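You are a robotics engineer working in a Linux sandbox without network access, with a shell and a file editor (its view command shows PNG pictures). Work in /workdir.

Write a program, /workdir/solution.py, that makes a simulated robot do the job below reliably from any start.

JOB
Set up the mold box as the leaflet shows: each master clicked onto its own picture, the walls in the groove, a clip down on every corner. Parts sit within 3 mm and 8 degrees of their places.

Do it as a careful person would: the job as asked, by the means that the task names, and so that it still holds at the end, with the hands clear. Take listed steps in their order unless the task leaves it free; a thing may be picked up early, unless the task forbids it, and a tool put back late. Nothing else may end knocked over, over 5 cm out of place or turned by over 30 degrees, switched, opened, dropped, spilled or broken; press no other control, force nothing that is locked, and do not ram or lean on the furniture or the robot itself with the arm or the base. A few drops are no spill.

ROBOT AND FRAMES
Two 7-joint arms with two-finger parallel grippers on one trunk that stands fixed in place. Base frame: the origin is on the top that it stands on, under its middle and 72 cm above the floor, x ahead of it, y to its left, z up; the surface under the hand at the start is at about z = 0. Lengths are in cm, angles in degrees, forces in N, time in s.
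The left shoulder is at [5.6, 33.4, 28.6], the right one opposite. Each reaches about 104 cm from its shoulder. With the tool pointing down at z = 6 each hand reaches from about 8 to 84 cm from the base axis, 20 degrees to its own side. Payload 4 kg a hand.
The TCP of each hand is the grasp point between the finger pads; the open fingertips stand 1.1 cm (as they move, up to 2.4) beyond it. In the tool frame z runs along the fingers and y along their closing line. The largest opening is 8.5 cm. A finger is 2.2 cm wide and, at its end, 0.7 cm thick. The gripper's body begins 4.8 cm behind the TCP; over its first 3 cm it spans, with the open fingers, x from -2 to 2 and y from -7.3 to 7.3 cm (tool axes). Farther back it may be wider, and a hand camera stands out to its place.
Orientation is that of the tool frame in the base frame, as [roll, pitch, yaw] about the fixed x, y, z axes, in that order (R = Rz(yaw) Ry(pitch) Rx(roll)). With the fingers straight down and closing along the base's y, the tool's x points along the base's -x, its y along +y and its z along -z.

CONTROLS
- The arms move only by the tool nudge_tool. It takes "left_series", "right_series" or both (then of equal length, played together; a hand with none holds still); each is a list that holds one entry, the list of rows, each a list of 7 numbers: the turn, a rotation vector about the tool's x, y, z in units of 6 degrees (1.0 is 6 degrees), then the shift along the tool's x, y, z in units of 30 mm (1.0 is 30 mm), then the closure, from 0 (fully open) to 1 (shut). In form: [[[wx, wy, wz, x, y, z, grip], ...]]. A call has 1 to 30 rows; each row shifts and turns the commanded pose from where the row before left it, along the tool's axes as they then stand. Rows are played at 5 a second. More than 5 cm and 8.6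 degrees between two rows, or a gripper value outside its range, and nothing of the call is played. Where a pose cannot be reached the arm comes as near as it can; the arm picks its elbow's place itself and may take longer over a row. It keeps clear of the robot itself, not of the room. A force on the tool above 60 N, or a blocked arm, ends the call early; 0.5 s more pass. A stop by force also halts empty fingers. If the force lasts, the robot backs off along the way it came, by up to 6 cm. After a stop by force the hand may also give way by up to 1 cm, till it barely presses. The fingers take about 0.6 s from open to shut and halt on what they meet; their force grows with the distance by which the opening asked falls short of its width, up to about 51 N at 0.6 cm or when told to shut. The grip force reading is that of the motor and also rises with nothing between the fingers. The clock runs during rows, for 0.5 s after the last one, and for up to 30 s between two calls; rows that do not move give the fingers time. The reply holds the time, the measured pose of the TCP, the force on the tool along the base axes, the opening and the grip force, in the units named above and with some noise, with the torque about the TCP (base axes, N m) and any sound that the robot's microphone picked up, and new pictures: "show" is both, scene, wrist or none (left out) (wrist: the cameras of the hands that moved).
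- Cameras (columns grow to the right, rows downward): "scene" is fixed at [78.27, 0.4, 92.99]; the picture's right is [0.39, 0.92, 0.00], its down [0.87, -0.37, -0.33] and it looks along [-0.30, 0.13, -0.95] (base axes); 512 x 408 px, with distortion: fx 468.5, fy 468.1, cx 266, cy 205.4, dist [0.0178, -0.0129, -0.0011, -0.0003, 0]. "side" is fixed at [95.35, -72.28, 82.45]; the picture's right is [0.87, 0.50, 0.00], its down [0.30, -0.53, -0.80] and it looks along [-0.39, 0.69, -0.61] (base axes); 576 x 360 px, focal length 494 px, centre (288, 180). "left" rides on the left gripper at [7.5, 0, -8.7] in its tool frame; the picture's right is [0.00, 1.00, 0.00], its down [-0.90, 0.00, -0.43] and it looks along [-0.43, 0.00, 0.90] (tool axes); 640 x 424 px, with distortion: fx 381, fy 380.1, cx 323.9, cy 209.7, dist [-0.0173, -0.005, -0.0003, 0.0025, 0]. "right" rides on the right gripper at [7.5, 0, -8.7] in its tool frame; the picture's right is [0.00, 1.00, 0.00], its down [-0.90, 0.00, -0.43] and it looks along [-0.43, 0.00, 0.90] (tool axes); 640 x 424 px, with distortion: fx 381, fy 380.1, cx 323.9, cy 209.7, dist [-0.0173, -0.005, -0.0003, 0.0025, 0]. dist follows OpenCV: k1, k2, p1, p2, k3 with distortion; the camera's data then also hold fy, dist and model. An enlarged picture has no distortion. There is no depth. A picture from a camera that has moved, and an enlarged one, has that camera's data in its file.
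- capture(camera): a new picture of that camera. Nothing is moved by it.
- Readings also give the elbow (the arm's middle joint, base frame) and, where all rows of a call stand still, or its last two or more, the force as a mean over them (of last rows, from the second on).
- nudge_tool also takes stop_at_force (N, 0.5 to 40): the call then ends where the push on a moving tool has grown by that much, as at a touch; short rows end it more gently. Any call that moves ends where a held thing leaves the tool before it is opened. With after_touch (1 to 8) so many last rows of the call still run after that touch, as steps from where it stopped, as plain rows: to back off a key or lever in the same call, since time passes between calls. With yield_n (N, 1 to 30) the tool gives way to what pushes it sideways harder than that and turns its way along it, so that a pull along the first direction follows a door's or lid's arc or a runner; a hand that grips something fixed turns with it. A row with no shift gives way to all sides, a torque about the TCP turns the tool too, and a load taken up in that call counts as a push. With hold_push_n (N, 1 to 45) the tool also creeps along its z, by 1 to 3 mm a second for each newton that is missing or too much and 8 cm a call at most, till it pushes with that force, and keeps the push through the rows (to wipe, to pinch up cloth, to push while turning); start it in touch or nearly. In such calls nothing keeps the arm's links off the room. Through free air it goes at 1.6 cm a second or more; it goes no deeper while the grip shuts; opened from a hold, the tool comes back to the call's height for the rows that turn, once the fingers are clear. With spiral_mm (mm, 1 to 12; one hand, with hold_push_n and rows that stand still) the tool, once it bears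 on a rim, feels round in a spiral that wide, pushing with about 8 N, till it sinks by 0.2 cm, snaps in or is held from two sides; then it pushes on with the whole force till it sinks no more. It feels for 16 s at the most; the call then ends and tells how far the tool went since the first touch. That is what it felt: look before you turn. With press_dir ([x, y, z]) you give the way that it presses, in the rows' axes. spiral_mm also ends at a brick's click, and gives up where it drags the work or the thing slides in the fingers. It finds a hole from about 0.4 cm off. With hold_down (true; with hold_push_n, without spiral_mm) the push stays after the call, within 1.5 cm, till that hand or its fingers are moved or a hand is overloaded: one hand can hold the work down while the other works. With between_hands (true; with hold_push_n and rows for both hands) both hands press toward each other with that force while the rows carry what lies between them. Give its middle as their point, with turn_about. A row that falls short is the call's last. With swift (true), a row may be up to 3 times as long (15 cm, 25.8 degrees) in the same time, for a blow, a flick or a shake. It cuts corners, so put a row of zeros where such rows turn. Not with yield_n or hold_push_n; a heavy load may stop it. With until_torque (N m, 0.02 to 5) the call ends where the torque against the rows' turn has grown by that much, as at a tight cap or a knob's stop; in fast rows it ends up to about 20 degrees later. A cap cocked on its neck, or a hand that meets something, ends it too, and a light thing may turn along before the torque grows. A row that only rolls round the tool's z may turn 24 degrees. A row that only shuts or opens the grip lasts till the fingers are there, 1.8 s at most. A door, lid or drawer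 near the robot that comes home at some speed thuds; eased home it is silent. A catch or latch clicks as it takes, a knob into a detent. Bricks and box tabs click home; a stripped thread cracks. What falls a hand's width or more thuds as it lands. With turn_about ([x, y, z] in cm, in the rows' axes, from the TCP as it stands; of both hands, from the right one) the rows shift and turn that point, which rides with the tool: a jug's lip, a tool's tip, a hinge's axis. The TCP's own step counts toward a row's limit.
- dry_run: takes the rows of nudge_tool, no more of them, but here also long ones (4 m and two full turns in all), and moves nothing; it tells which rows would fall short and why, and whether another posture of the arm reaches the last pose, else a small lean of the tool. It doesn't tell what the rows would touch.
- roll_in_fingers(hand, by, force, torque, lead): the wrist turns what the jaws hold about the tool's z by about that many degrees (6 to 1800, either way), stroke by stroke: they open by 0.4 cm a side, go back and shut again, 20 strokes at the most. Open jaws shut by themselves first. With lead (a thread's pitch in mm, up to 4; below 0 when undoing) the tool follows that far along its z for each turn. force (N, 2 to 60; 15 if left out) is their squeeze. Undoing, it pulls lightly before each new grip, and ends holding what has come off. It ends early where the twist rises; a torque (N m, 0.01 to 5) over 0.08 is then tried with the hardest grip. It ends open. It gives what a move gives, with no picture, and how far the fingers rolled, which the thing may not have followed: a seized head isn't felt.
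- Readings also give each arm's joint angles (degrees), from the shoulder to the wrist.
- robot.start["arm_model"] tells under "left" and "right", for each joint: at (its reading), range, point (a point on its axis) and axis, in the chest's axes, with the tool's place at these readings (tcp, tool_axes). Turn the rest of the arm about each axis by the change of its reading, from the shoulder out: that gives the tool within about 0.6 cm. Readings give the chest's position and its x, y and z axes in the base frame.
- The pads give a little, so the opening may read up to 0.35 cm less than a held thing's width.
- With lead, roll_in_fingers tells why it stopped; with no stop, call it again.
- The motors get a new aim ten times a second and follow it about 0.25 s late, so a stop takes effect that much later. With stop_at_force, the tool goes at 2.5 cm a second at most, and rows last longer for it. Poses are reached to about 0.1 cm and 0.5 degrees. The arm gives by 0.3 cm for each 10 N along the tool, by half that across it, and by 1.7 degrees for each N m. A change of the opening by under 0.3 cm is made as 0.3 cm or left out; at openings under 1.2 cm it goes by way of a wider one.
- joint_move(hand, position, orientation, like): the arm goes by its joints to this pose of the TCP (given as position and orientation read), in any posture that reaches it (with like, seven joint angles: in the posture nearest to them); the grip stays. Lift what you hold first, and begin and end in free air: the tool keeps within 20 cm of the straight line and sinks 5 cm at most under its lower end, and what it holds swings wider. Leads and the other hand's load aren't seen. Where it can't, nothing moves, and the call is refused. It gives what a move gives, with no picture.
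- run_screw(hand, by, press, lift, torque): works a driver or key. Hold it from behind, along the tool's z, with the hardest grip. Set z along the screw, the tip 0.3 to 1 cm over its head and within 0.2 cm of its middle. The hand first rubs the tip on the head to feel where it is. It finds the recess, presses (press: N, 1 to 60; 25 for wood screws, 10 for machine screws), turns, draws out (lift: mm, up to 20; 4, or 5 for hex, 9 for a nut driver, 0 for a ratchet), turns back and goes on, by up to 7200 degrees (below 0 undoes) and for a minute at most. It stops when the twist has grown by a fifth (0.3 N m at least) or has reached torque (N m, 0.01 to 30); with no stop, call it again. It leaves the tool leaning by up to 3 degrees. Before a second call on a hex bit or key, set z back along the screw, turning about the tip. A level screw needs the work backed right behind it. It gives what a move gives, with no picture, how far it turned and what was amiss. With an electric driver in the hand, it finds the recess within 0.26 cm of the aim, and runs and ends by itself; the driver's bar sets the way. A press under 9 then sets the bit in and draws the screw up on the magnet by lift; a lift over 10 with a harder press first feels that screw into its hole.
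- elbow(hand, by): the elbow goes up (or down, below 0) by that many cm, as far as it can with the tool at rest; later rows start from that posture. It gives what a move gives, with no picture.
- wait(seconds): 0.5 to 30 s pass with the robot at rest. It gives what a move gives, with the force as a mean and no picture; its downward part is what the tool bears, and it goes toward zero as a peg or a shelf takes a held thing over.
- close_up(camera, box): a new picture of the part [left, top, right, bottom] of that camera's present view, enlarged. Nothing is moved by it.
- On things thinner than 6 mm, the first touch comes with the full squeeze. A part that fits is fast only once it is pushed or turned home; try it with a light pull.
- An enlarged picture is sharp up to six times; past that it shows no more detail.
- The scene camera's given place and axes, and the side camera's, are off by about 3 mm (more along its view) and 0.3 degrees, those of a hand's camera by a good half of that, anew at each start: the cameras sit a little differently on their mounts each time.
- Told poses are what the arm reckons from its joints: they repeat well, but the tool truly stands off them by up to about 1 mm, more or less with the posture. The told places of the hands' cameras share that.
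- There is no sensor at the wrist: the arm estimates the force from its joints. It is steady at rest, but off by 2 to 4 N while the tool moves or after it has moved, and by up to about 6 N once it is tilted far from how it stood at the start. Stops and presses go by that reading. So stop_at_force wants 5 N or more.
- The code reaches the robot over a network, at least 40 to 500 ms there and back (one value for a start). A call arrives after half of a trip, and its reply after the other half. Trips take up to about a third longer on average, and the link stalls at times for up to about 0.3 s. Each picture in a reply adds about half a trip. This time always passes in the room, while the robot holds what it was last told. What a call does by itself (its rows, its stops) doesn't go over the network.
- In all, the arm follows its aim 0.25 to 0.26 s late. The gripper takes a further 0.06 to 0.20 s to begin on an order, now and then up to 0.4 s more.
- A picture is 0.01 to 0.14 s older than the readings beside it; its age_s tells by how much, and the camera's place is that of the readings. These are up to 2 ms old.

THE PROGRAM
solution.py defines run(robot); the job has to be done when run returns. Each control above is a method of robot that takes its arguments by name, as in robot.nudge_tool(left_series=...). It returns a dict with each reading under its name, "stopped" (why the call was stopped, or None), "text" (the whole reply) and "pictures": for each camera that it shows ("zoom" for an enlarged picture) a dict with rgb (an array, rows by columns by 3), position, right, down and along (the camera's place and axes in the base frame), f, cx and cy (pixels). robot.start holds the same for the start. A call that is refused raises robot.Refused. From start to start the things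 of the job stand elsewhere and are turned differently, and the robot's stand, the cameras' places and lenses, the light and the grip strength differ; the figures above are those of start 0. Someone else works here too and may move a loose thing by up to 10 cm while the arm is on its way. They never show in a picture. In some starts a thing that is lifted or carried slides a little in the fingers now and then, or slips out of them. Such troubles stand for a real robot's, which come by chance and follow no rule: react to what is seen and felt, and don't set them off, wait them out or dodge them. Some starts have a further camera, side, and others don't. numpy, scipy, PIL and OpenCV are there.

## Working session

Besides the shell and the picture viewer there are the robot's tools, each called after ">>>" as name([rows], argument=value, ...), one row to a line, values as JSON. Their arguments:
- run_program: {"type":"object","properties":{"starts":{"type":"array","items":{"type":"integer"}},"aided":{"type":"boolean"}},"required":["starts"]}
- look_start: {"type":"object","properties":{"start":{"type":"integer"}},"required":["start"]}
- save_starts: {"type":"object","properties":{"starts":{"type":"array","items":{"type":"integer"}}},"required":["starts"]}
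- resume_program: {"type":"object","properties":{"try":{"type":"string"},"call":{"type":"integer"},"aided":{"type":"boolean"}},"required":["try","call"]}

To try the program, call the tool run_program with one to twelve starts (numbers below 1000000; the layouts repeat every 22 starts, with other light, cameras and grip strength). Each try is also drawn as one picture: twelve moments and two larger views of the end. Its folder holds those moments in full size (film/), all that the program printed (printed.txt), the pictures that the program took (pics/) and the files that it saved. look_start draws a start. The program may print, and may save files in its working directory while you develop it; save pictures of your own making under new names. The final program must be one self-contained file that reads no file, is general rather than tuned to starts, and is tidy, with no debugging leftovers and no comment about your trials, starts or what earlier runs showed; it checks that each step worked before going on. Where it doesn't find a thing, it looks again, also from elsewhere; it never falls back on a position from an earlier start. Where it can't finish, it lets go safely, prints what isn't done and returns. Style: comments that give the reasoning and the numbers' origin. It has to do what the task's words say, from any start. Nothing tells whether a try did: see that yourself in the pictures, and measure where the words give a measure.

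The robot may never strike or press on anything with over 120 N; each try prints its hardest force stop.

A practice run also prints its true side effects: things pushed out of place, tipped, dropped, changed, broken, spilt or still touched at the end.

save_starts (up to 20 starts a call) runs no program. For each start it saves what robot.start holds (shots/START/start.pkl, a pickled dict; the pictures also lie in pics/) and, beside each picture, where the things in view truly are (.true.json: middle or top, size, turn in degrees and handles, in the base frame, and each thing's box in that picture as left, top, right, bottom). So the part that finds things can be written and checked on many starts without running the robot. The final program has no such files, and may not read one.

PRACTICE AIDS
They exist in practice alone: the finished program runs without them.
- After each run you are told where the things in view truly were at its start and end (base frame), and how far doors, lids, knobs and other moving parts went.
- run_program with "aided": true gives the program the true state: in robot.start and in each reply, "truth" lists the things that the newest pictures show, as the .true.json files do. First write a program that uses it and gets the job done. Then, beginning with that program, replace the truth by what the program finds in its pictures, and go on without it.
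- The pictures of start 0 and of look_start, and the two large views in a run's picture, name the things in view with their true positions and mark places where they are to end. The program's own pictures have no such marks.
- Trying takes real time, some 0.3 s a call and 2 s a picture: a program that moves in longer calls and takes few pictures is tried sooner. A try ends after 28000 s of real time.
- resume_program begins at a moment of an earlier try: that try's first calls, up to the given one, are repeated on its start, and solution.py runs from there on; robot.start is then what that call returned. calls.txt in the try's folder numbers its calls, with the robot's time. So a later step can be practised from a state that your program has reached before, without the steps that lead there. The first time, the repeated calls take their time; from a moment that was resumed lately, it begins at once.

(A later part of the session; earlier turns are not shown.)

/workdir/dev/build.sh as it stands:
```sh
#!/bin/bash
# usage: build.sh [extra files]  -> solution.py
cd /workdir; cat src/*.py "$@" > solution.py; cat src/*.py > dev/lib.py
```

>>> run_program(starts=[1000,1001,1002,1003,1004,1005,1006,1007,1008,1009,1010,1011])

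```text
start 1000: the program ran to its end; ended at 704 s after 462 calls; force stops 0; side effects: none; picture: runs/028_start1000/film.png
truly, at the start (base frame, cm): long wall middle [50.5, -29.0, 3.4], turned 90.0 degrees; long wall middle [43.5, -29.0, 3.4], turned 90.0 degrees; short wall middle [44.0, 5.5, 3.4], turned 180.0 degrees; short wall middle [44.0, 12.5, 3.4], turned 180.0 degrees; corner clip middle [62.4, 19.1, 1.8], turned -141.0 degrees; corner clip middle [39.5, -5.3, 1.8], turned -163.0 degrees; corner clip middle [66.7, 6.2, 1.3], turned 82.0 degrees; corner clip middle [59.8, 11.3, 1.8], turned -49.0 degrees; heart master middle [66.0, -23.7, 1.1], turned 112.0 degrees; star master middle [63.8, -5.0, 1.6], turned -162.0 degrees; drop master middle [37.5, -24.4, 1.6], turned 32.0 degrees; mold base plate middle [50.0, -10.0, 2.0], turned 90.0 degrees; mold kit board middle [49.0, -10.0, 1.2], turned 90.0 degrees; mold box leaflet middle [17.8, 0.7, 13.3], turned 94.0 degrees
truly, at the end (base frame, cm): long wall middle [54.3, -10.3, 4.0], turned 90.0 degrees; long wall middle [45.8, -10.3, 4.0], turned 90.0 degrees; short wall middle [50.1, -16.3, 4.0], turned -180.0 degrees; short wall middle [50.0, -4.3, 4.0], turned -180.0 degrees; corner clip middle [54.3, -16.2, 6.2], turned 0.0 degrees; corner clip middle [45.8, -4.3, 6.2], turned 89.0 degrees; corner clip middle [54.3, -4.3, 6.2], turned 90.0 degrees; corner clip middle [45.8, -16.3, 6.2], turned -90.0 degrees; heart master middle [50.2, -14.0, 3.0], turned 90.0 degrees; star master middle [49.9, -10.3, 3.0], turned 90.0 degrees; drop master middle [50.0, -6.6, 3.0], turned 90.0 degrees

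start 1001: the program ran to its end; ended at 810 s after 436 calls; force stops 0; side effects: none; picture: runs/028_start1001/film.png
truly, at the start (base frame, cm): long wall middle [50.5, -24.0, 3.4], turned 90.0 degrees; long wall middle [43.5, -24.0, 3.4], turned 90.0 degrees; short wall middle [44.0, 10.5, 3.4], turned -180.0 degrees; short wall middle [44.0, 17.5, 3.4], turned -180.0 degrees; corner clip middle [64.0, 4.7, 1.8], turned -103.0 degrees; corner clip middle [41.7, 21.4, 1.8], turned -56.0 degrees; corner clip middle [37.6, 2.5, 1.8], turned -114.0 degrees; corner clip middle [35.6, 11.0, 1.8], turned 175.0 degrees; heart master middle [55.6, -33.2, 1.6], turned -123.0 degrees; star master middle [66.8, 13.1, 0.6], turned 18.0 degrees; drop master middle [40.2, -30.1, 1.6], turned 140.0 degrees; mold box leaflet middle [20.2, 3.4, 13.3], turned 91.0 degrees; mold base plate middle [50.0, -5.0, 2.0], turned 90.0 degrees; mold kit board middle [49.0, -5.0, 1.2], turned 90.0 degrees
truly, at the end (base frame, cm): long wall middle [54.5, -5.1, 4.0], turned 90.0 degrees; long wall middle [46.0, -5.1, 4.0], turned 90.0 degrees; short wall middle [50.2, -11.1, 4.0], turned 179.0 degrees; short wall middle [50.3, 0.9, 4.0], turned 180.0 degrees; corner clip middle [54.5, 0.9, 6.2], turned 0.0 degrees; corner clip middle [54.5, -11.2, 6.2], turned 180.0 degrees; corner clip middle [46.0, 0.9, 6.2], turned -91.0 degrees; corner clip middle [45.9, -11.1, 6.2], turned 89.0 degrees; heart master middle [50.3, -8.8, 3.0], turned 89.0 degrees; star master middle [50.1, -5.1, 3.0], turned 89.0 degrees; drop master middle [50.2, -1.4, 3.0], turned 90.0 degrees

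start 1002: the program ran to its end; ended at 639 s after 422 calls; force stops 0; side effects: none; picture: runs/028_start1002/film.png
truly, at the start (base frame, cm): long wall middle [50.5, -19.0, 3.4], turned 90.0 degrees; long wall middle [43.5, -19.0, 3.4], turned 90.0 degrees; short wall middle [44.0, 15.5, 3.4], turned 180.0 degrees; short wall middle [44.0, 22.5, 3.4], turned 180.0 degrees; corner clip middle [53.9, 14.9, 1.8], turned -53.0 degrees; corner clip middle [55.7, 27.3, 1.8], turned -38.0 degrees; corner clip middle [38.5, 9.2, 1.8], turned 26.0 degrees; corner clip middle [44.2, 30.6, 1.5], turned 145.0 degrees; heart master middle [43.6, -28.6, 1.6], turned 103.0 degrees; star master middle [67.0, -9.6, 0.6], turned -46.0 degrees; drop master middle [64.8, -24.8, 1.6], turned -141.0 degrees; mold base plate middle [50.0, 0.0, 2.0], turned 90.0 degrees; mold kit board middle [49.0, 0.0, 1.2], turned 90.0 degrees; mold box leaflet middle [18.7, 3.8, 13.3], turned 86.0 degrees
truly, at the end (base frame, cm): long wall middle [54.5, 0.0, 4.0], turned 90.0 degrees; long wall middle [46.0, 0.0, 4.0], turned 90.0 degrees; short wall middle [50.3, -6.0, 4.0], turned 180.0 degrees; short wall middle [50.3, 6.0, 4.0], turned -180.0 degrees; corner clip middle [46.0, -6.0, 6.2], turned -180.0 degrees; corner clip middle [46.0, 5.9, 6.2], turned -179.0 degrees; corner clip middle [54.5, -6.0, 6.2], turned 0.0 degrees; corner clip middle [54.5, 6.0, 6.2], turned 90.0 degrees; heart master middle [50.4, -3.7, 3.0], turned 90.0 degrees; star master middle [50.1, 0.0, 3.0], turned 90.0 degrees; drop master middle [50.2, 3.7, 3.0], turned 90.0 degrees

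start 1003: the program ran to its end; ended at 668 s after 439 calls; force stops 0; side effects: none; picture: runs/028_start1003/film.png
truly, at the start (base frame, cm): long wall middle [50.5, -9.0, 3.4], turned 90.0 degrees; long wall middle [43.5, -9.0, 3.4], turned 90.0 degrees; short wall middle [44.0, 25.5, 3.4], turned -180.0 degrees; short wall middle [44.0, 32.5, 3.4], turned -180.0 degrees; corner clip middle [66.5, -1.3, 0.8], turned 178.0 degrees; corner clip middle [60.9, 37.5, 1.8], turned 15.0 degrees; corner clip middle [33.9, 26.8, 1.8], turned 52.0 degrees; corner clip middle [38.2, 42.0, 1.3], turned 76.0 degrees; heart master middle [36.4, 6.3, 1.6], turned 134.0 degrees; star master middle [39.3, 0.7, 1.6], turned 38.0 degrees; drop master middle [47.2, -11.0, 1.6], turned 9.0 degrees; mold base plate middle [50.0, 10.0, 2.0], turned 90.0 degrees; mold box leaflet middle [18.7, 0.9, 13.3], turned 93.0 degrees; mold kit board middle [49.0, 10.0, 1.2], turned 90.0 degrees
truly, at the end (base frame, cm): long wall middle [46.3, 9.6, 4.0], turned 91.0 degrees; long wall middle [54.8, 9.7, 4.0], turned 91.0 degrees; short wall middle [50.6, 3.6, 4.0], turned -179.0 degrees; short wall middle [50.4, 15.6, 4.0], turned -179.0 degrees; corner clip middle [46.4, 3.5, 6.2], turned -179.0 degrees; corner clip middle [46.1, 15.6, 6.2], turned -90.0 degrees; corner clip middle [54.9, 3.7, 6.2], turned 91.0 degrees; corner clip middle [54.7, 15.7, 6.2], turned 91.0 degrees; heart master middle [50.7, 6.0, 3.0], turned 91.0 degrees; star master middle [50.4, 9.6, 3.0], turned 91.0 degrees; drop master middle [50.4, 13.3, 3.0], turned 91.0 degrees
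Setback: the clip has moved

start 1004: the program ran to its end; ended at 680 s after 411 calls; force stops 0; side effects: none; picture: runs/028_start1004/film.png
truly, at the start (base frame, cm): long wall middle [29.3, -13.8, 3.4], turned 45.0 degrees; long wall middle [24.4, -8.8, 3.4], turned 45.0 degrees; short wall middle [49.1, 15.2, 3.4], turned 135.0 degrees; short wall middle [54.1, 20.2, 3.4], turned 135.0 degrees; corner clip middle [48.0, 25.7, 1.8], turned 49.0 degrees; corner clip middle [68.9, 15.8, 1.8], turned -90.0 degrees; corner clip middle [40.5, -14.6, 1.8], turned 26.0 degrees; corner clip middle [54.9, -11.4, 1.3], turned -157.0 degrees; heart master middle [37.6, -20.8, 1.6], turned 151.0 degrees; star master middle [68.1, 5.0, 1.6], turned 53.0 degrees; drop master middle [45.1, 12.2, 1.6], turned -116.0 degrees; mold box leaflet middle [26.9, 29.0, 13.3], turned 50.0 degrees; mold base plate middle [42.4, 0.0, 2.0], turned 45.0 degrees; mold kit board middle [41.7, 0.7, 1.2], turned 45.0 degrees
truly, at the end (base frame, cm): long wall middle [39.2, 3.1, 4.0], turned 47.0 degrees; long wall middle [45.4, -2.7, 4.0], turned 47.0 degrees; short wall middle [38.2, -4.2, 4.0], turned 137.0 degrees; short wall middle [46.4, 4.6, 4.0], turned 137.0 degrees; corner clip middle [43.3, 7.5, 6.2], turned -133.0 degrees; corner clip middle [41.3, -7.2, 6.2], turned -133.0 degrees; corner clip middle [35.1, -1.3, 6.2], turned 48.0 degrees; corner clip middle [49.5, 1.7, 6.2], turned -43.0 degrees; heart master middle [39.9, -2.6, 3.0], turned 47.0 degrees; star master middle [42.2, 0.3, 3.0], turned 47.0 degrees; drop master middle [44.8, 2.9, 3.0], turned 47.0 degrees; mold box leaflet middle [26.9, 29.0, 13.3], turned 50.0 degrees

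start 1005: the program ran to its end; ended at 679 s after 437 calls; force stops 0; side effects: none; picture: runs/028_start1005/film.png
truly, at the start (base frame, cm): long wall middle [50.5, -19.0, 3.4], turned 90.0 degrees; long wall middle [43.5, -19.0, 3.4], turned 90.0 degrees; short wall middle [44.0, 15.5, 3.4], turned -180.0 degrees; short wall middle [44.0, 22.5, 3.4], turned -180.0 degrees; corner clip middle [40.1, 9.4, 1.8], turned -63.0 degrees; corner clip middle [42.7, 29.6, 1.8], turned 38.0 degrees; corner clip middle [38.6, -2.2, 1.8], turned 120.0 degrees; corner clip middle [67.0, 3.5, 0.8], turned 49.0 degrees; heart master middle [65.7, -28.1, 1.2], turned -91.0 degrees; star master middle [54.0, -16.3, 1.6], turned 62.0 degrees; drop master middle [39.8, -26.0, 1.6], turned 47.0 degrees; mold base plate middle [50.0, 0.0, 2.0], turned 90.0 degrees; mold kit board middle [49.0, 0.0, 1.2], turned 90.0 degrees; mold box leaflet middle [17.1, 4.8, 13.3], turned 92.0 degrees
truly, at the end (base frame, cm): long wall middle [54.3, -0.1, 4.0], turned 90.0 degrees; long wall middle [45.8, 0.0, 4.0], turned 90.0 degrees; short wall middle [50.0, -6.0, 4.0], turned 180.0 degrees; short wall middle [50.1, 6.0, 4.0], turned 180.0 degrees; corner clip middle [45.7, -6.0, 6.2], turned -90.0 degrees; corner clip middle [54.3, -6.1, 6.2], turned -1.0 degrees; corner clip middle [45.8, 6.0, 6.2], turned 89.0 degrees; corner clip middle [54.4, 6.0, 6.2], turned -90.0 degrees; heart master middle [50.1, -3.7, 3.0], turned 89.0 degrees; star master middle [49.9, 0.0, 3.0], turned 90.0 degrees; drop master middle [50.0, 3.7, 3.0], turned 90.0 degrees

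start 1006: the program ran to its end; ended at 796 s after 441 calls; force stops 0; side effects: none; picture: runs/028_start1006/film.png
truly, at the start (base frame, cm): long wall middle [50.5, -9.0, 3.4], turned 90.0 degrees; long wall middle [43.5, -9.0, 3.4], turned 90.0 degrees; short wall middle [44.0, 25.5, 3.4], turned -180.0 degrees; short wall middle [44.0, 32.5, 3.4], turned -180.0 degrees; corner clip middle [45.1, 21.8, 1.8], turned 38.0 degrees; corner clip middle [61.7, 33.3, 1.8], turned 96.0 degrees; corner clip middle [67.0, 22.2, 0.8], turned -151.0 degrees; corner clip middle [48.7, 28.9, 1.8], turned -37.0 degrees; heart master middle [36.1, -10.3, 1.6], turned -146.0 degrees; star master middle [57.4, 22.2, 1.6], turned 89.0 degrees; drop master middle [63.3, -3.3, 1.6], turned -34.0 degrees; mold box leaflet middle [20.9, 1.3, 13.3], turned 91.0 degrees; mold base plate middle [50.0, 10.0, 2.0], turned 90.0 degrees; mold kit board middle [49.0, 10.0, 1.2], turned 90.0 degrees
truly, at the end (base frame, cm): long wall middle [45.8, 9.8, 4.0], turned 90.0 degrees; long wall middle [54.3, 9.8, 4.0], turned 90.0 degrees; short wall middle [50.0, 3.8, 4.0], turned 180.0 degrees; short wall middle [50.0, 15.8, 4.0], turned 180.0 degrees; corner clip middle [45.7, 3.8, 6.2], turned 0.0 degrees; corner clip middle [54.3, 3.8, 6.2], turned 90.0 degrees; corner clip middle [54.3, 15.9, 6.2], turned 90.0 degrees; corner clip middle [45.8, 15.9, 6.2], turned -180.0 degrees; heart master middle [50.1, 6.1, 3.0], turned 90.0 degrees; star master middle [49.9, 9.8, 3.0], turned 90.0 degrees; drop master middle [50.0, 13.5, 3.0], turned 90.0 degrees

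start 1007: the program ran to its end; ended at 823 s after 468 calls; force stops 0; side effects: none; picture: runs/028_start1007/film.png
truly, at the start (base frame, cm): long wall middle [29.3, -13.8, 3.4], turned 45.0 degrees; long wall middle [24.4, -8.8, 3.4], turned 45.0 degrees; short wall middle [49.1, 15.2, 3.4], turned 135.0 degrees; short wall middle [54.1, 20.2, 3.4], turned 135.0 degrees; corner clip middle [51.8, 6.4, 1.8], turned 171.0 degrees; corner clip middle [57.5, -8.5, 1.4], turned -43.0 degrees; corner clip middle [54.2, -11.4, 1.3], turned -145.0 degrees; corner clip middle [40.4, 11.9, 1.8], turned -146.0 degrees; heart master middle [20.0, -8.0, 1.6], turned -158.0 degrees; star master middle [42.9, -23.3, 0.6], turned -163.0 degrees; drop master middle [27.3, 3.2, 1.6], turned -151.0 degrees; mold box leaflet middle [24.8, 27.3, 13.3], turned 47.0 degrees; mold base plate middle [42.4, 0.0, 2.0], turned 45.0 degrees; mold kit board middle [41.7, 0.7, 1.2], turned 45.0 degrees
truly, at the end (base frame, cm): long wall middle [39.2, 3.2, 4.0], turned 43.0 degrees; long wall middle [45.0, -3.0, 4.0], turned 43.0 degrees; short wall middle [37.7, -4.0, 4.0], turned 133.0 degrees; short wall middle [46.5, 4.2, 4.0], turned 133.0 degrees; corner clip middle [43.6, 7.3, 6.2], turned -137.0 degrees; corner clip middle [49.4, 1.1, 6.2], turned 133.0 degrees; corner clip middle [40.5, -7.2, 6.2], turned -137.0 degrees; corner clip middle [34.8, -0.9, 6.2], turned 133.0 degrees; heart master middle [39.5, -2.4, 3.0], turned 45.0 degrees; star master middle [42.0, 0.3, 3.0], turned 45.0 degrees; drop master middle [44.8, 2.7, 3.0], turned 43.0 degrees; mold box leaflet middle [24.8, 27.3, 13.3], turned 47.0 degrees

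start 1008: the program ran to its end; ended at 933 s after 588 calls; force stops 0; side effects: none; picture: runs/028_start1008/film.png
truly, at the start (base frame, cm): long wall middle [29.3, -13.8, 3.4], turned 45.0 degrees; long wall middle [24.4, -8.8, 3.4], turned 45.0 degrees; short wall middle [49.1, 15.2, 3.4], turned 135.0 degrees; short wall middle [54.1, 20.2, 3.4], turned 135.0 degrees; corner clip middle [60.3, -5.7, 0.8], turned -34.0 degrees; corner clip middle [54.6, 5.1, 1.8], turned -56.0 degrees; corner clip middle [59.4, 27.3, 1.3], turned -111.0 degrees; corner clip middle [49.1, 26.1, 1.8], turned 121.0 degrees; heart master middle [51.8, -9.5, 1.6], turned -68.0 degrees; star master middle [45.8, -17.5, 1.6], turned 2.0 degrees; drop master middle [34.5, 5.1, 1.6], turned 135.0 degrees; mold box leaflet middle [25.4, 25.9, 13.3], turned 43.0 degrees; mold base plate middle [42.4, 0.0, 2.0], turned 45.0 degrees; mold kit board middle [41.7, 0.7, 1.2], turned 45.0 degrees
truly, at the end (base frame, cm): long wall middle [38.4, 3.2, 4.0], turned 45.0 degrees; long wall middle [44.5, -2.7, 4.0], turned 45.0 degrees; short wall middle [45.7, 4.5, 4.0], turned 135.0 degrees; short wall middle [37.3, -4.1, 4.0], turned 135.0 degrees; corner clip middle [48.7, 1.5, 6.2], turned 135.0 degrees; corner clip middle [34.2, -1.0, 6.2], turned -134.0 degrees; corner clip middle [40.2, -7.1, 6.2], turned 45.0 degrees; corner clip middle [42.6, 7.5, 6.2], turned 135.0 degrees; heart master middle [38.9, -2.4, 3.0], turned 47.0 degrees; star master middle [41.4, 0.4, 3.0], turned 46.0 degrees; drop master middle [44.0, 2.9, 3.0], turned 45.0 degrees; mold box leaflet middle [25.4, 25.9, 13.3], turned 43.0 degrees
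Setback: the short wall doesn't go in
Setback: the short wall slipped out of the fingers
Setback: no short wall can be taken
Setback: the short wall had to be slid into the open

start 1009: the program ran to its end; ended at 668 s after 437 calls; force stops 0; side effects: none; picture: runs/028_start1009/film.png
truly, at the start (base frame, cm): long wall middle [50.5, -19.0, 3.4], turned 90.0 degrees; long wall middle [43.5, -19.0, 3.4], turned 90.0 degrees; short wall middle [44.0, 15.5, 3.4], turned -180.0 degrees; short wall middle [44.0, 22.5, 3.4], turned -180.0 degrees; corner clip middle [34.4, -6.5, 1.8], turned -3.0 degrees; corner clip middle [66.8, 11.7, 1.3], turned 100.0 degrees; corner clip middle [60.3, 31.1, 1.3], turned 32.0 degrees; corner clip middle [54.6, 17.4, 1.8], turned -75.0 degrees; heart master middle [63.9, -13.8, 1.6], turned -131.0 degrees; star master middle [63.9, -25.2, 1.6], turned 123.0 degrees; drop master middle [39.0, -19.1, 1.6], turned 49.0 degrees; mold box leaflet middle [20.9, -7.2, 13.3], turned 87.0 degrees; mold base plate middle [50.0, 0.0, 2.0], turned 90.0 degrees; mold kit board middle [49.0, 0.0, 1.2], turned 90.0 degrees
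truly, at the end (base frame, cm): long wall middle [54.6, -0.1, 4.0], turned 90.0 degrees; long wall middle [46.1, 0.0, 4.0], turned 90.0 degrees; short wall middle [50.4, -6.1, 4.0], turned 180.0 degrees; short wall middle [50.4, 5.9, 4.0], turned 180.0 degrees; corner clip middle [46.2, 6.0, 6.2], turned 88.0 degrees; corner clip middle [54.7, 5.9, 6.2], turned 0.0 degrees; corner clip middle [54.5, -6.1, 6.2], turned 90.0 degrees; corner clip middle [46.1, -6.1, 6.2], turned 179.0 degrees; heart master middle [50.4, -3.7, 3.0], turned 90.0 degrees; star master middle [50.2, 0.0, 3.0], turned 90.0 degrees; drop master middle [50.3, 3.7, 3.0], turned 90.0 degrees

start 1010: the program ran to its end; ended at 706 s after 441 calls; force stops 0; side effects: none; picture: runs/028_start1010/film.png
truly, at the start (base frame, cm): long wall middle [50.5, -19.0, 3.4], turned 90.0 degrees; long wall middle [43.5, -19.0, 3.4], turned 90.0 degrees; short wall middle [44.0, 15.5, 3.4], turned -180.0 degrees; short wall middle [44.0, 22.5, 3.4], turned -180.0 degrees; corner clip middle [48.4, 11.5, 1.8], turned 39.0 degrees; corner clip middle [41.2, 7.2, 1.8], turned -109.0 degrees; corner clip middle [57.0, 28.6, 1.8], turned -108.0 degrees; corner clip middle [66.7, 19.9, 1.3], turned -124.0 degrees; heart master middle [55.2, 11.5, 1.6], turned -59.0 degrees; star master middle [66.9, -6.4, 0.6], turned 123.0 degrees; drop master middle [39.8, 1.0, 1.6], turned 113.0 degrees; mold base plate middle [50.0, 0.0, 2.0], turned 90.0 degrees; mold kit board middle [49.0, 0.0, 1.2], turned 90.0 degrees; mold box leaflet middle [18.5, 2.0, 13.3], turned 96.0 degrees
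truly, at the end (base frame, cm): long wall middle [54.0, 0.1, 4.0], turned 91.0 degrees; long wall middle [45.5, -0.1, 4.0], turned 91.0 degrees; short wall middle [49.8, -6.0, 4.0], turned -179.0 degrees; short wall middle [49.6, 6.0, 4.0], turned -179.0 degrees; corner clip middle [54.1, -5.9, 6.2], turned 92.0 degrees; corner clip middle [45.6, -6.1, 6.2], turned -88.0 degrees; corner clip middle [45.3, 5.9, 6.2], turned -89.0 degrees; corner clip middle [53.8, 6.1, 6.2], turned -179.0 degrees; heart master middle [49.9, -3.7, 3.0], turned 91.0 degrees; star master middle [49.6, 0.0, 3.0], turned 91.0 degrees; drop master middle [49.6, 3.7, 3.0], turned 92.0 degrees
Setback: the star has moved

start 1011: the program ran to its end; ended at 779 s after 403 calls; force stops 0; side effects: none; picture: runs/028_start1011/film.png
truly, at the start (base frame, cm): long wall middle [50.5, -9.0, 3.4], turned 90.0 degrees; long wall middle [43.5, -9.0, 3.4], turned 90.0 degrees; short wall middle [44.0, 25.5, 3.4], turned 180.0 degrees; short wall middle [44.0, 32.5, 3.4], turned 180.0 degrees; corner clip middle [56.6, 28.9, 1.8], turned 162.0 degrees; corner clip middle [36.3, 36.5, 1.8], turned -85.0 degrees; corner clip middle [57.7, 41.7, 1.3], turned 43.0 degrees; corner clip middle [64.6, 31.8, 1.8], turned -83.0 degrees; heart master middle [36.2, -11.4, 1.6], turned -162.0 degrees; star master middle [37.7, 12.6, 1.6], turned 44.0 degrees; drop master middle [61.3, -17.7, 1.6], turned 178.0 degrees; mold base plate middle [50.0, 10.0, 2.0], turned 90.0 degrees; mold kit board middle [49.0, 10.0, 1.2], turned 90.0 degrees; mold box leaflet middle [18.2, 2.6, 13.3], turned 96.0 degrees
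truly, at the end (base frame, cm): long wall middle [45.7, 9.5, 4.0], turned 90.0 degrees; long wall middle [54.2, 9.5, 4.0], turned 90.0 degrees; short wall middle [50.0, 3.5, 4.0], turned -180.0 degrees; short wall middle [50.0, 15.5, 4.0], turned -180.0 degrees; corner clip middle [45.7, 15.5, 6.2], turned -180.0 degrees; corner clip middle [54.3, 3.5, 6.2], turned -90.0 degrees; corner clip middle [54.2, 15.5, 6.2], turned -180.0 degrees; corner clip middle [45.8, 3.5, 6.2], turned 0.0 degrees; heart master middle [50.1, 5.8, 3.0], turned 90.0 degrees; star master middle [49.8, 9.5, 3.0], turned 90.0 degrees; drop master middle [49.9, 13.2, 3.0], turned 91.0 degrees
```

```bash
cd /workdir; cp solution.py /tmp/solution_v028.py; ls runs/028_start1008 | head; ls runs/028_start1008/pics | wc -l; ls runs/028_start1008/film; cat runs/028_start1008/printed.txt
```

```text
calls.txt
film
film.png
pics
printed.txt
solution.py
356
00_0s.png
01_45s.png
02_74s.png
03_114s.png
04_170s.png
05_243s.png
06_301s.png
07_418s.png
08_565s.png
09_735s.png
10_815s.png
11_933s.png
Setback: the short wall doesn't go in
Setback: the short wall slipped out of the fingers
Setback: no short wall can be taken
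Setback: the short wall had to be slid into the open
```

View /workdir/runs/028_start1008/film.png

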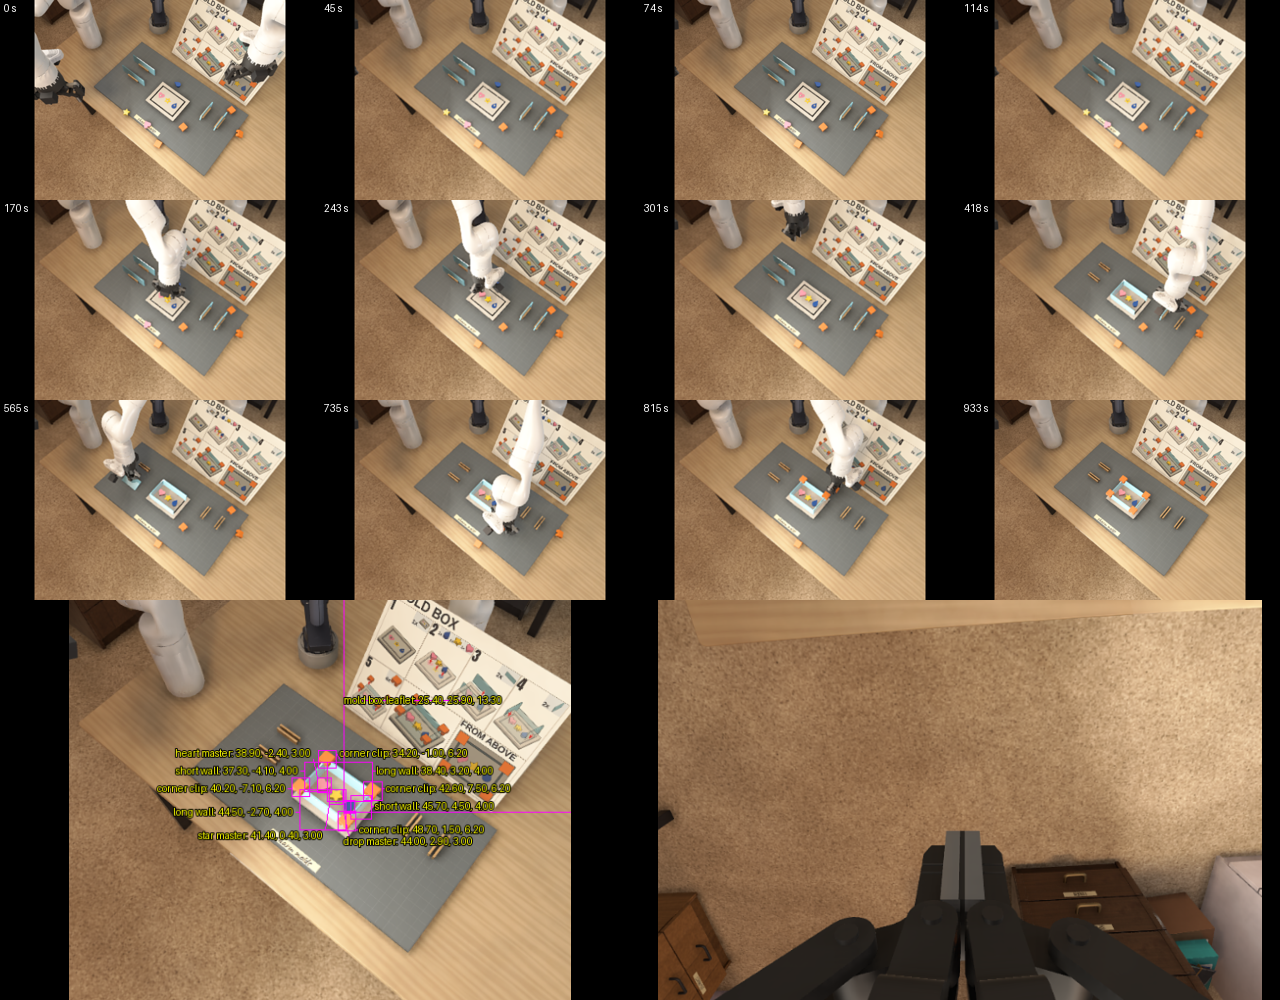

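```bash
cd /workdir && dev/build.sh dev/debug.py
```

```text
(no output)
```

>>> run_program(starts=[1008,1012,1013,1014,1015,1016,1017,1018,1019,1020,1021,1003], aided=true)

```text
start 1008: the program ran to its end; ended at 640 s after 415 calls; force stops 0; side effects: none; picture: runs/029_start1008/film.png
truly, at the start (base frame, cm): long wall middle [29.3, -13.8, 3.4], turned 45.0 degrees; long wall middle [24.4, -8.8, 3.4], turned 45.0 degrees; short wall middle [49.1, 15.2, 3.4], turned 135.0 degrees; short wall middle [54.1, 20.2, 3.4], turned 135.0 degrees; corner clip middle [60.3, -5.7, 0.8], turned -34.0 degrees; corner clip middle [54.6, 5.1, 1.8], turned -56.0 degrees; corner clip middle [59.4, 27.3, 1.3], turned -111.0 degrees; corner clip middle [49.1, 26.1, 1.8], turned 121.0 degrees; heart master middle [51.8, -9.5, 1.6], turned -68.0 degrees; star master middle [45.8, -17.5, 1.6], turned 2.0 degrees; drop master middle [34.5, 5.1, 1.6], turned 135.0 degrees; mold box leaflet middle [25.4, 25.9, 13.3], turned 43.0 degrees; mold base plate middle [42.4, 0.0, 2.0], turned 45.0 degrees; mold kit board middle [41.7, 0.7, 1.2], turned 45.0 degrees
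truly, at the end (base frame, cm): long wall middle [39.5, 3.0, 4.0], turned 45.0 degrees; long wall middle [45.5, -3.0, 4.0], turned 45.0 degrees; short wall middle [38.2, -4.2, 4.0], turned 135.0 degrees; short wall middle [46.7, 4.3, 4.0], turned 135.0 degrees; corner clip middle [49.8, 1.3, 6.2], turned 45.0 degrees; corner clip middle [35.2, -1.2, 6.2], turned 45.0 degrees; corner clip middle [41.3, -7.3, 6.2], turned 44.0 degrees; corner clip middle [43.7, 7.3, 6.2], turned -45.0 degrees; heart master middle [39.9, -2.7, 3.0], turned 45.0 degrees; star master middle [42.4, 0.1, 3.0], turned 45.0 degrees; drop master middle [45.0, 2.7, 3.0], turned 45.0 degrees; mold box leaflet middle [25.4, 25.9, 13.3], turned 43.0 degrees

start 1012: the program ran to its end; ended at 682 s after 427 calls; force stops 0; side effects: none; picture: runs/029_start1012/film.png
truly, at the start (base frame, cm): long wall middle [50.5, -9.0, 3.4], turned 90.0 degrees; long wall middle [43.5, -9.0, 3.4], turned 90.0 degrees; short wall middle [44.0, 25.5, 3.4], turned -180.0 degrees; short wall middle [44.0, 32.5, 3.4], turned -180.0 degrees; corner clip middle [40.8, 3.2, 1.8], turned -119.0 degrees; corner clip middle [35.4, 35.5, 1.8], turned 131.0 degrees; corner clip middle [36.8, 22.5, 1.8], turned -164.0 degrees; corner clip middle [43.3, 38.3, 1.8], turned 18.0 degrees; heart master middle [35.3, 5.6, 1.6], turned 82.0 degrees; star master middle [58.8, -10.9, 1.6], turned 63.0 degrees; drop master middle [33.8, -6.6, 1.6], turned -120.0 degrees; mold base plate middle [50.0, 10.0, 2.0], turned 90.0 degrees; mold kit board middle [49.0, 10.0, 1.2], turned 90.0 degrees; mold box leaflet middle [17.4, 5.3, 13.3], turned 94.0 degrees
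truly, at the end (base frame, cm): long wall middle [45.3, 10.0, 4.0], turned 91.0 degrees; long wall middle [53.8, 10.3, 4.0], turned 91.0 degrees; short wall middle [49.6, 4.2, 4.0], turned -179.0 degrees; short wall middle [49.4, 16.1, 4.0], turned -179.0 degrees; corner clip middle [53.9, 4.2, 6.2], turned 92.0 degrees; corner clip middle [53.6, 16.3, 6.2], turned -88.0 degrees; corner clip middle [45.4, 4.0, 6.2], turned -179.0 degrees; corner clip middle [45.1, 16.0, 6.2], turned 1.0 degrees; heart master middle [49.7, 6.4, 3.0], turned 91.0 degrees; star master middle [49.3, 10.1, 3.0], turned 91.0 degrees; drop master middle [49.3, 13.8, 3.0], turned 93.0 degrees

start 1013: the program ran to its end; ended at 636 s after 432 calls; force stops 0; side effects: none; picture: runs/029_start1013/film.png
truly, at the start (base frame, cm): long wall middle [50.5, -9.0, 3.4], turned 90.0 degrees; long wall middle [43.5, -9.0, 3.4], turned 90.0 degrees; short wall middle [44.0, 25.5, 3.4], turned 180.0 degrees; short wall middle [44.0, 32.5, 3.4], turned 180.0 degrees; corner clip middle [37.1, 16.1, 1.8], turned -34.0 degrees; corner clip middle [56.3, 37.4, 1.8], turned 81.0 degrees; corner clip middle [56.6, 22.8, 1.8], turned 50.0 degrees; corner clip middle [38.7, 20.8, 1.8], turned 15.0 degrees; heart master middle [66.0, 4.4, 1.1], turned -79.0 degrees; star master middle [62.2, -5.3, 1.6], turned -55.0 degrees; drop master middle [67.0, -18.9, 0.6], turned -85.0 degrees; mold base plate middle [50.0, 10.0, 2.0], turned 90.0 degrees; mold kit board middle [49.0, 10.0, 1.2], turned 90.0 degrees; mold box leaflet middle [19.4, 4.2, 13.3], turned 86.0 degrees
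truly, at the end (base frame, cm): long wall middle [45.8, 9.9, 4.0], turned 89.0 degrees; long wall middle [54.3, 9.8, 4.0], turned 89.0 degrees; short wall middle [50.0, 3.9, 4.0], turned 179.0 degrees; short wall middle [50.1, 15.8, 4.0], turned 179.0 degrees; corner clip middle [54.2, 3.8, 6.2], turned -91.0 degrees; corner clip middle [45.8, 15.9, 6.2], turned 89.0 degrees; corner clip middle [45.7, 3.9, 6.2], turned 180.0 degrees; corner clip middle [54.4, 15.7, 6.2], turned -91.0 degrees; heart master middle [50.0, 6.2, 3.0], turned 89.0 degrees; star master middle [49.8, 9.9, 3.0], turned 89.0 degrees; drop master middle [50.0, 13.6, 3.0], turned 89.0 degrees
Setback: the heart has moved

start 1014: the program ran to its end; ended at 827 s after 536 calls; force stops 0; side effects: none; picture: runs/029_start1014/film.png
truly, at the start (base frame, cm): long wall middle [50.5, -19.0, 3.4], turned 90.0 degrees; long wall middle [43.5, -19.0, 3.4], turned 90.0 degrees; short wall middle [44.0, 15.5, 3.4], turned -180.0 degrees; short wall middle [44.0, 22.5, 3.4], turned -180.0 degrees; corner clip middle [41.1, 2.2, 1.8], turned -118.0 degrees; corner clip middle [68.0, 22.0, 0.8], turned 46.0 degrees; corner clip middle [35.0, -7.9, 1.8], turned 85.0 degrees; corner clip middle [63.2, 26.7, 1.8], turned 83.0 degrees; heart master middle [63.9, -26.4, 1.6], turned 72.0 degrees; star master middle [37.8, -12.5, 1.6], turned -101.0 degrees; drop master middle [67.2, 1.6, 0.6], turned -154.0 degrees; mold base plate middle [50.0, 0.0, 2.0], turned 90.0 degrees; mold kit board middle [49.0, 0.0, 1.2], turned 90.0 degrees; mold box leaflet middle [19.5, 5.5, 13.3], turned 93.0 degrees
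truly, at the end (base frame, cm): long wall middle [53.7, -0.1, 4.0], turned 91.0 degrees; long wall middle [45.2, -0.2, 4.0], turned 91.0 degrees; short wall middle [49.5, -6.2, 4.0], turned 1.0 degrees; short wall middle [49.4, 5.9, 4.0], turned -179.0 degrees; corner clip middle [53.7, 5.9, 6.2], turned 1.0 degrees; corner clip middle [53.8, -6.1, 6.2], turned 0.0 degrees; corner clip middle [45.1, 5.8, 6.2], turned 0.0 degrees; corner clip middle [45.2, -6.2, 6.2], turned 0.0 degrees; heart master middle [49.6, -3.8, 3.0], turned 91.0 degrees; star master middle [49.3, -0.1, 3.0], turned 91.0 degrees; drop master middle [49.3, 3.6, 3.0], turned 91.0 degrees
Setback: the clip slipped out of the fingers
Setback: the clip slipped out of the fingers

start 1015: the program ran to its end; ended at 723 s after 403 calls; force stops 0; side effects: none; picture: runs/029_start1015/film.png
truly, at the start (base frame, cm): long wall middle [50.5, -19.0, 3.4], turned 90.0 degrees; long wall middle [43.5, -19.0, 3.4], turned 90.0 degrees; short wall middle [44.0, 15.5, 3.4], turned 180.0 degrees; short wall middle [44.0, 22.5, 3.4], turned 180.0 degrees; corner clip middle [34.7, 4.4, 1.8], turned 94.0 degrees; corner clip middle [64.5, -3.2, 1.8], turned -63.0 degrees; corner clip middle [66.7, 21.9, 0.8], turned 173.0 degrees; corner clip middle [34.5, 9.4, 1.8], turned -77.0 degrees; heart master middle [54.7, -22.9, 1.6], turned -162.0 degrees; star master middle [57.4, -16.3, 1.6], turned 22.0 degrees; drop master middle [64.2, 2.6, 1.6], turned -104.0 degrees; mold base plate middle [50.0, 0.0, 2.0], turned 90.0 degrees; mold kit board middle [49.0, 0.0, 1.2], turned 90.0 degrees; mold box leaflet middle [18.0, 2.3, 13.3], turned 87.0 degrees
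truly, at the end (base frame, cm): long wall middle [54.7, 0.2, 4.0], turned 92.0 degrees; long wall middle [46.2, 0.0, 4.0], turned 92.0 degrees; short wall middle [50.6, -5.9, 4.0], turned -178.0 degrees; short wall middle [50.3, 6.1, 4.0], turned -178.0 degrees; corner clip middle [46.0, 5.9, 6.2], turned 91.0 degrees; corner clip middle [54.9, -5.8, 6.2], turned -88.0 degrees; corner clip middle [54.5, 6.3, 6.2], turned -178.0 degrees; corner clip middle [46.3, -6.1, 6.2], turned -89.0 degrees; heart master middle [50.7, -3.6, 3.0], turned 91.0 degrees; star master middle [50.3, 0.1, 3.0], turned 92.0 degrees; drop master middle [50.3, 3.8, 3.0], turned 92.0 degrees

start 1016: the program ran to its end; ended at 700 s after 431 calls; force stops 0; side effects: none; picture: runs/029_start1016/film.png
truly, at the start (base frame, cm): long wall middle [50.5, -9.0, 3.4], turned 90.0 degrees; long wall middle [43.5, -9.0, 3.4], turned 90.0 degrees; short wall middle [44.0, 25.5, 3.4], turned 180.0 degrees; short wall middle [44.0, 32.5, 3.4], turned 180.0 degrees; corner clip middle [55.1, 22.4, 1.8], turned -85.0 degrees; corner clip middle [36.6, 20.0, 1.8], turned 16.0 degrees; corner clip middle [66.8, 6.9, 1.3], turned -36.0 degrees; corner clip middle [64.2, 17.2, 1.8], turned 151.0 degrees; heart master middle [34.3, -10.6, 1.6], turned -59.0 degrees; star master middle [41.2, 5.3, 1.6], turned 104.0 degrees; drop master middle [39.9, -9.0, 1.6], turned 88.0 degrees; mold base plate middle [50.0, 10.0, 2.0], turned 90.0 degrees; mold kit board middle [49.0, 10.0, 1.2], turned 90.0 degrees; mold box leaflet middle [16.4, 2.7, 13.3], turned 89.0 degrees
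truly, at the end (base frame, cm): long wall middle [45.8, 10.0, 4.0], turned 90.0 degrees; long wall middle [54.3, 10.0, 4.0], turned 91.0 degrees; short wall middle [50.1, 4.0, 4.0], turned -179.0 degrees; short wall middle [50.0, 16.0, 4.0], turned -179.0 degrees; corner clip middle [45.7, 16.0, 6.2], turned -90.0 degrees; corner clip middle [54.3, 4.0, 6.2], turned 91.0 degrees; corner clip middle [54.2, 16.1, 6.2], turned -179.0 degrees; corner clip middle [45.8, 3.9, 6.2], turned -179.0 degrees; heart master middle [50.1, 6.3, 3.0], turned 91.0 degrees; star master middle [49.9, 10.0, 3.0], turned 90.0 degrees; drop master middle [49.9, 13.7, 3.0], turned 91.0 degrees

start 1017: the program ran to its end; ended at 788 s after 435 calls; force stops 0; side effects: none; picture: runs/029_start1017/film.png
truly, at the start (base frame, cm): long wall middle [50.5, -9.0, 3.4], turned 90.0 degrees; long wall middle [43.5, -9.0, 3.4], turned 90.0 degrees; short wall middle [44.0, 25.5, 3.4], turned 180.0 degrees; short wall middle [44.0, 32.5, 3.4], turned 180.0 degrees; corner clip middle [46.2, 22.1, 1.8], turned -172.0 degrees; corner clip middle [53.6, 32.2, 1.8], turned -120.0 degrees; corner clip middle [53.4, 21.7, 1.8], turned -125.0 degrees; corner clip middle [66.9, 34.3, 1.3], turned -74.0 degrees; heart master middle [65.7, -17.3, 1.2], turned -176.0 degrees; star master middle [66.7, 20.6, 0.6], turned 138.0 degrees; drop master middle [41.4, 2.8, 1.6], turned 24.0 degrees; mold box leaflet middle [21.0, -0.1, 13.3], turned 89.0 degrees; mold base plate middle [50.0, 10.0, 2.0], turned 90.0 degrees; mold kit board middle [49.0, 10.0, 1.2], turned 90.0 degrees
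truly, at the end (base frame, cm): long wall middle [46.3, 9.8, 4.0], turned 90.0 degrees; long wall middle [54.8, 9.7, 4.0], turned 90.0 degrees; short wall middle [50.5, 3.8, 4.0], turned 180.0 degrees; short wall middle [50.6, 15.8, 4.0], turned 180.0 degrees; corner clip middle [54.8, 3.7, 6.2], turned 179.0 degrees; corner clip middle [46.3, 15.8, 6.2], turned 1.0 degrees; corner clip middle [46.2, 3.8, 6.2], turned 179.0 degrees; corner clip middle [54.8, 15.8, 6.2], turned -90.0 degrees; heart master middle [50.6, 6.1, 3.0], turned 89.0 degrees; star master middle [50.4, 9.8, 3.0], turned 90.0 degrees; drop master middle [50.5, 13.5, 3.0], turned 90.0 degrees

start 1018: the simulator could not run this start; take another

start 1019: the program ran to its end; ended at 804 s after 423 calls; force stops 0; side effects: none; picture: runs/029_start1019/film.png
truly, at the start (base frame, cm): long wall middle [50.5, -9.0, 3.4], turned 90.0 degrees; long wall middle [43.5, -9.0, 3.4], turned 90.0 degrees; short wall middle [44.0, 25.5, 3.4], turned -180.0 degrees; short wall middle [44.0, 32.5, 3.4], turned -180.0 degrees; corner clip middle [66.3, 28.9, 1.3], turned 72.0 degrees; corner clip middle [41.2, 29.1, 1.8], turned 93.0 degrees; corner clip middle [36.8, 27.4, 1.8], turned -125.0 degrees; corner clip middle [36.0, 16.9, 1.8], turned -172.0 degrees; heart master middle [37.5, -6.2, 1.6], turned 115.0 degrees; star master middle [64.9, -3.1, 1.6], turned -163.0 degrees; drop master middle [63.7, 5.0, 1.6], turned -144.0 degrees; mold base plate middle [50.0, 10.0, 2.0], turned 90.0 degrees; mold kit board middle [49.0, 10.0, 1.2], turned 90.0 degrees; mold box leaflet middle [17.0, 4.8, 13.3], turned 88.0 degrees
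truly, at the end (base frame, cm): long wall middle [45.8, 9.9, 4.0], turned 93.0 degrees; long wall middle [54.4, 10.3, 4.0], turned 93.0 degrees; short wall middle [50.4, 4.1, 4.0], turned -177.0 degrees; short wall middle [49.8, 16.1, 4.0], turned -177.0 degrees; corner clip middle [54.0, 16.3, 6.2], turned 3.0 degrees; corner clip middle [54.6, 4.2, 6.2], turned 93.0 degrees; corner clip middle [46.1, 3.8, 6.2], turned -177.0 degrees; corner clip middle [45.5, 15.8, 6.2], turned 94.0 degrees; heart master middle [50.4, 6.4, 3.0], turned 92.0 degrees; star master middle [49.9, 10.1, 3.0], turned 93.0 degrees; drop master middle [49.8, 13.8, 3.0], turned 94.0 degrees

start 1020: the program ran to its end; ended at 737 s after 471 calls; force stops 0; side effects: none; picture: runs/029_start1020/film.png
truly, at the start (base frame, cm): long wall middle [50.5, -19.0, 3.4], turned 90.0 degrees; long wall middle [43.5, -19.0, 3.4], turned 90.0 degrees; short wall middle [44.0, 15.5, 3.4], turned -180.0 degrees; short wall middle [44.0, 22.5, 3.4], turned -180.0 degrees; corner clip middle [57.6, 26.7, 1.8], turned 86.0 degrees; corner clip middle [35.5, 13.2, 1.8], turned -167.0 degrees; corner clip middle [37.9, 0.2, 1.8], turned 59.0 degrees; corner clip middle [55.7, 12.5, 1.8], turned -3.0 degrees; heart master middle [35.7, -21.4, 1.6], turned 159.0 degrees; star master middle [66.9, 17.4, 0.6], turned -95.0 degrees; drop master middle [64.8, -4.8, 1.6], turned 15.0 degrees; mold base plate middle [50.0, 0.0, 2.0], turned 90.0 degrees; mold kit board middle [49.0, 0.0, 1.2], turned 90.0 degrees; mold box leaflet middle [20.1, 6.3, 13.3], turned 93.0 degrees
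truly, at the end (base frame, cm): long wall middle [54.4, 0.0, 4.0], turned 89.0 degrees; long wall middle [45.9, 0.1, 4.0], turned 89.0 degrees; short wall middle [50.0, -5.9, 4.0], turned 179.0 degrees; short wall middle [50.2, 6.0, 4.0], turned 179.0 degrees; corner clip middle [54.4, 6.0, 6.2], turned 89.0 degrees; corner clip middle [54.3, -5.9, 6.2], turned 90.0 degrees; corner clip middle [45.9, 6.1, 6.2], turned -2.0 degrees; corner clip middle [45.8, -5.9, 6.2], turned -1.0 degrees; heart master middle [50.2, -3.6, 3.0], turned 89.0 degrees; star master middle [50.0, 0.1, 3.0], turned 89.0 degrees; drop master middle [50.1, 3.8, 3.0], turned 90.0 degrees
Setback: the drop slipped out of the fingers

start 1021: the program ran to its end; ended at 715 s after 507 calls; force stops 0; side effects: none; picture: runs/029_start1021/film.png
truly, at the start (base frame, cm): long wall middle [50.5, -19.0, 3.4], turned 90.0 degrees; long wall middle [43.5, -19.0, 3.4], turned 90.0 degrees; short wall middle [44.0, 15.5, 3.4], turned -180.0 degrees; short wall middle [44.0, 22.5, 3.4], turned -180.0 degrees; corner clip middle [64.4, 6.3, 1.8], turned -90.0 degrees; corner clip middle [58.6, 12.9, 1.8], turned 138.0 degrees; corner clip middle [47.1, -10.9, 1.8], turned -16.0 degrees; corner clip middle [41.3, 0.4, 1.8], turned 67.0 degrees; heart master middle [63.3, -8.2, 1.6], turned 2.0 degrees; star master middle [38.6, -26.7, 1.6], turned 77.0 degrees; drop master middle [35.1, -4.0, 1.6], turned -122.0 degrees; mold base plate middle [50.0, 0.0, 2.0], turned 90.0 degrees; mold kit board middle [49.0, 0.0, 1.2], turned 90.0 degrees; mold box leaflet middle [17.0, 2.7, 13.3], turned 91.0 degrees
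truly, at the end (base frame, cm): long wall middle [54.4, 0.4, 4.0], turned 91.0 degrees; long wall middle [45.9, 0.2, 4.0], turned 91.0 degrees; short wall middle [50.2, -5.7, 4.0], turned -179.0 degrees; short wall middle [49.9, 6.3, 4.0], turned -179.0 degrees; corner clip middle [54.2, 6.5, 6.2], turned -179.0 degrees; corner clip middle [45.9, -5.7, 6.2], turned 91.0 degrees; corner clip middle [54.5, -5.6, 6.2], turned -89.0 degrees; corner clip middle [45.7, 6.2, 6.2], turned 2.0 degrees; heart master middle [50.3, -3.3, 3.0], turned 91.0 degrees; star master middle [50.0, 0.4, 3.0], turned 91.0 degrees; drop master middle [50.0, 4.1, 3.0], turned 91.0 degrees
Setback: the hands find no way to meet
Setback: the heart has moved

start 1003: the program ran to its end; ended at 756 s after 505 calls; force stops 0; side effects: none; picture: runs/029_start1003/film.png
truly, at the start (base frame, cm): long wall middle [50.5, -9.0, 3.4], turned 90.0 degrees; long wall middle [43.5, -9.0, 3.4], turned 90.0 degrees; short wall middle [44.0, 25.5, 3.4], turned -180.0 degrees; short wall middle [44.0, 32.5, 3.4], turned -180.0 degrees; corner clip middle [66.5, -1.3, 0.8], turned 178.0 degrees; corner clip middle [60.9, 37.5, 1.8], turned 15.0 degrees; corner clip middle [33.9, 26.8, 1.8], turned 52.0 degrees; corner clip middle [38.2, 42.0, 1.3], turned 76.0 degrees; heart master middle [36.4, 6.3, 1.6], turned 134.0 degrees; star master middle [39.3, 0.7, 1.6], turned 38.0 degrees; drop master middle [47.2, -11.0, 1.6], turned 9.0 degrees; mold base plate middle [50.0, 10.0, 2.0], turned 90.0 degrees; mold box leaflet middle [18.7, 0.9, 13.3], turned 93.0 degrees; mold kit board middle [49.0, 10.0, 1.2], turned 90.0 degrees
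truly, at the end (base frame, cm): long wall middle [45.8, 10.1, 4.0], turned 90.0 degrees; long wall middle [54.3, 10.0, 4.0], turned 90.0 degrees; short wall middle [50.0, 4.1, 4.0], turned 180.0 degrees; short wall middle [50.1, 16.1, 4.0], turned 180.0 degrees; corner clip middle [54.2, 4.0, 6.2], turned 179.0 degrees; corner clip middle [45.8, 16.1, 6.2], turned -1.0 degrees; corner clip middle [45.7, 4.1, 6.2], turned -91.0 degrees; corner clip middle [54.3, 16.1, 6.2], turned 0.0 degrees; heart master middle [50.1, 6.4, 3.0], turned 90.0 degrees; star master middle [49.9, 10.1, 3.0], turned 90.0 degrees; drop master middle [50.0, 13.8, 3.0], turned 89.0 degrees
Setback: the clip slipped out of the fingers
Setback: the clip slipped out of the fingers
```

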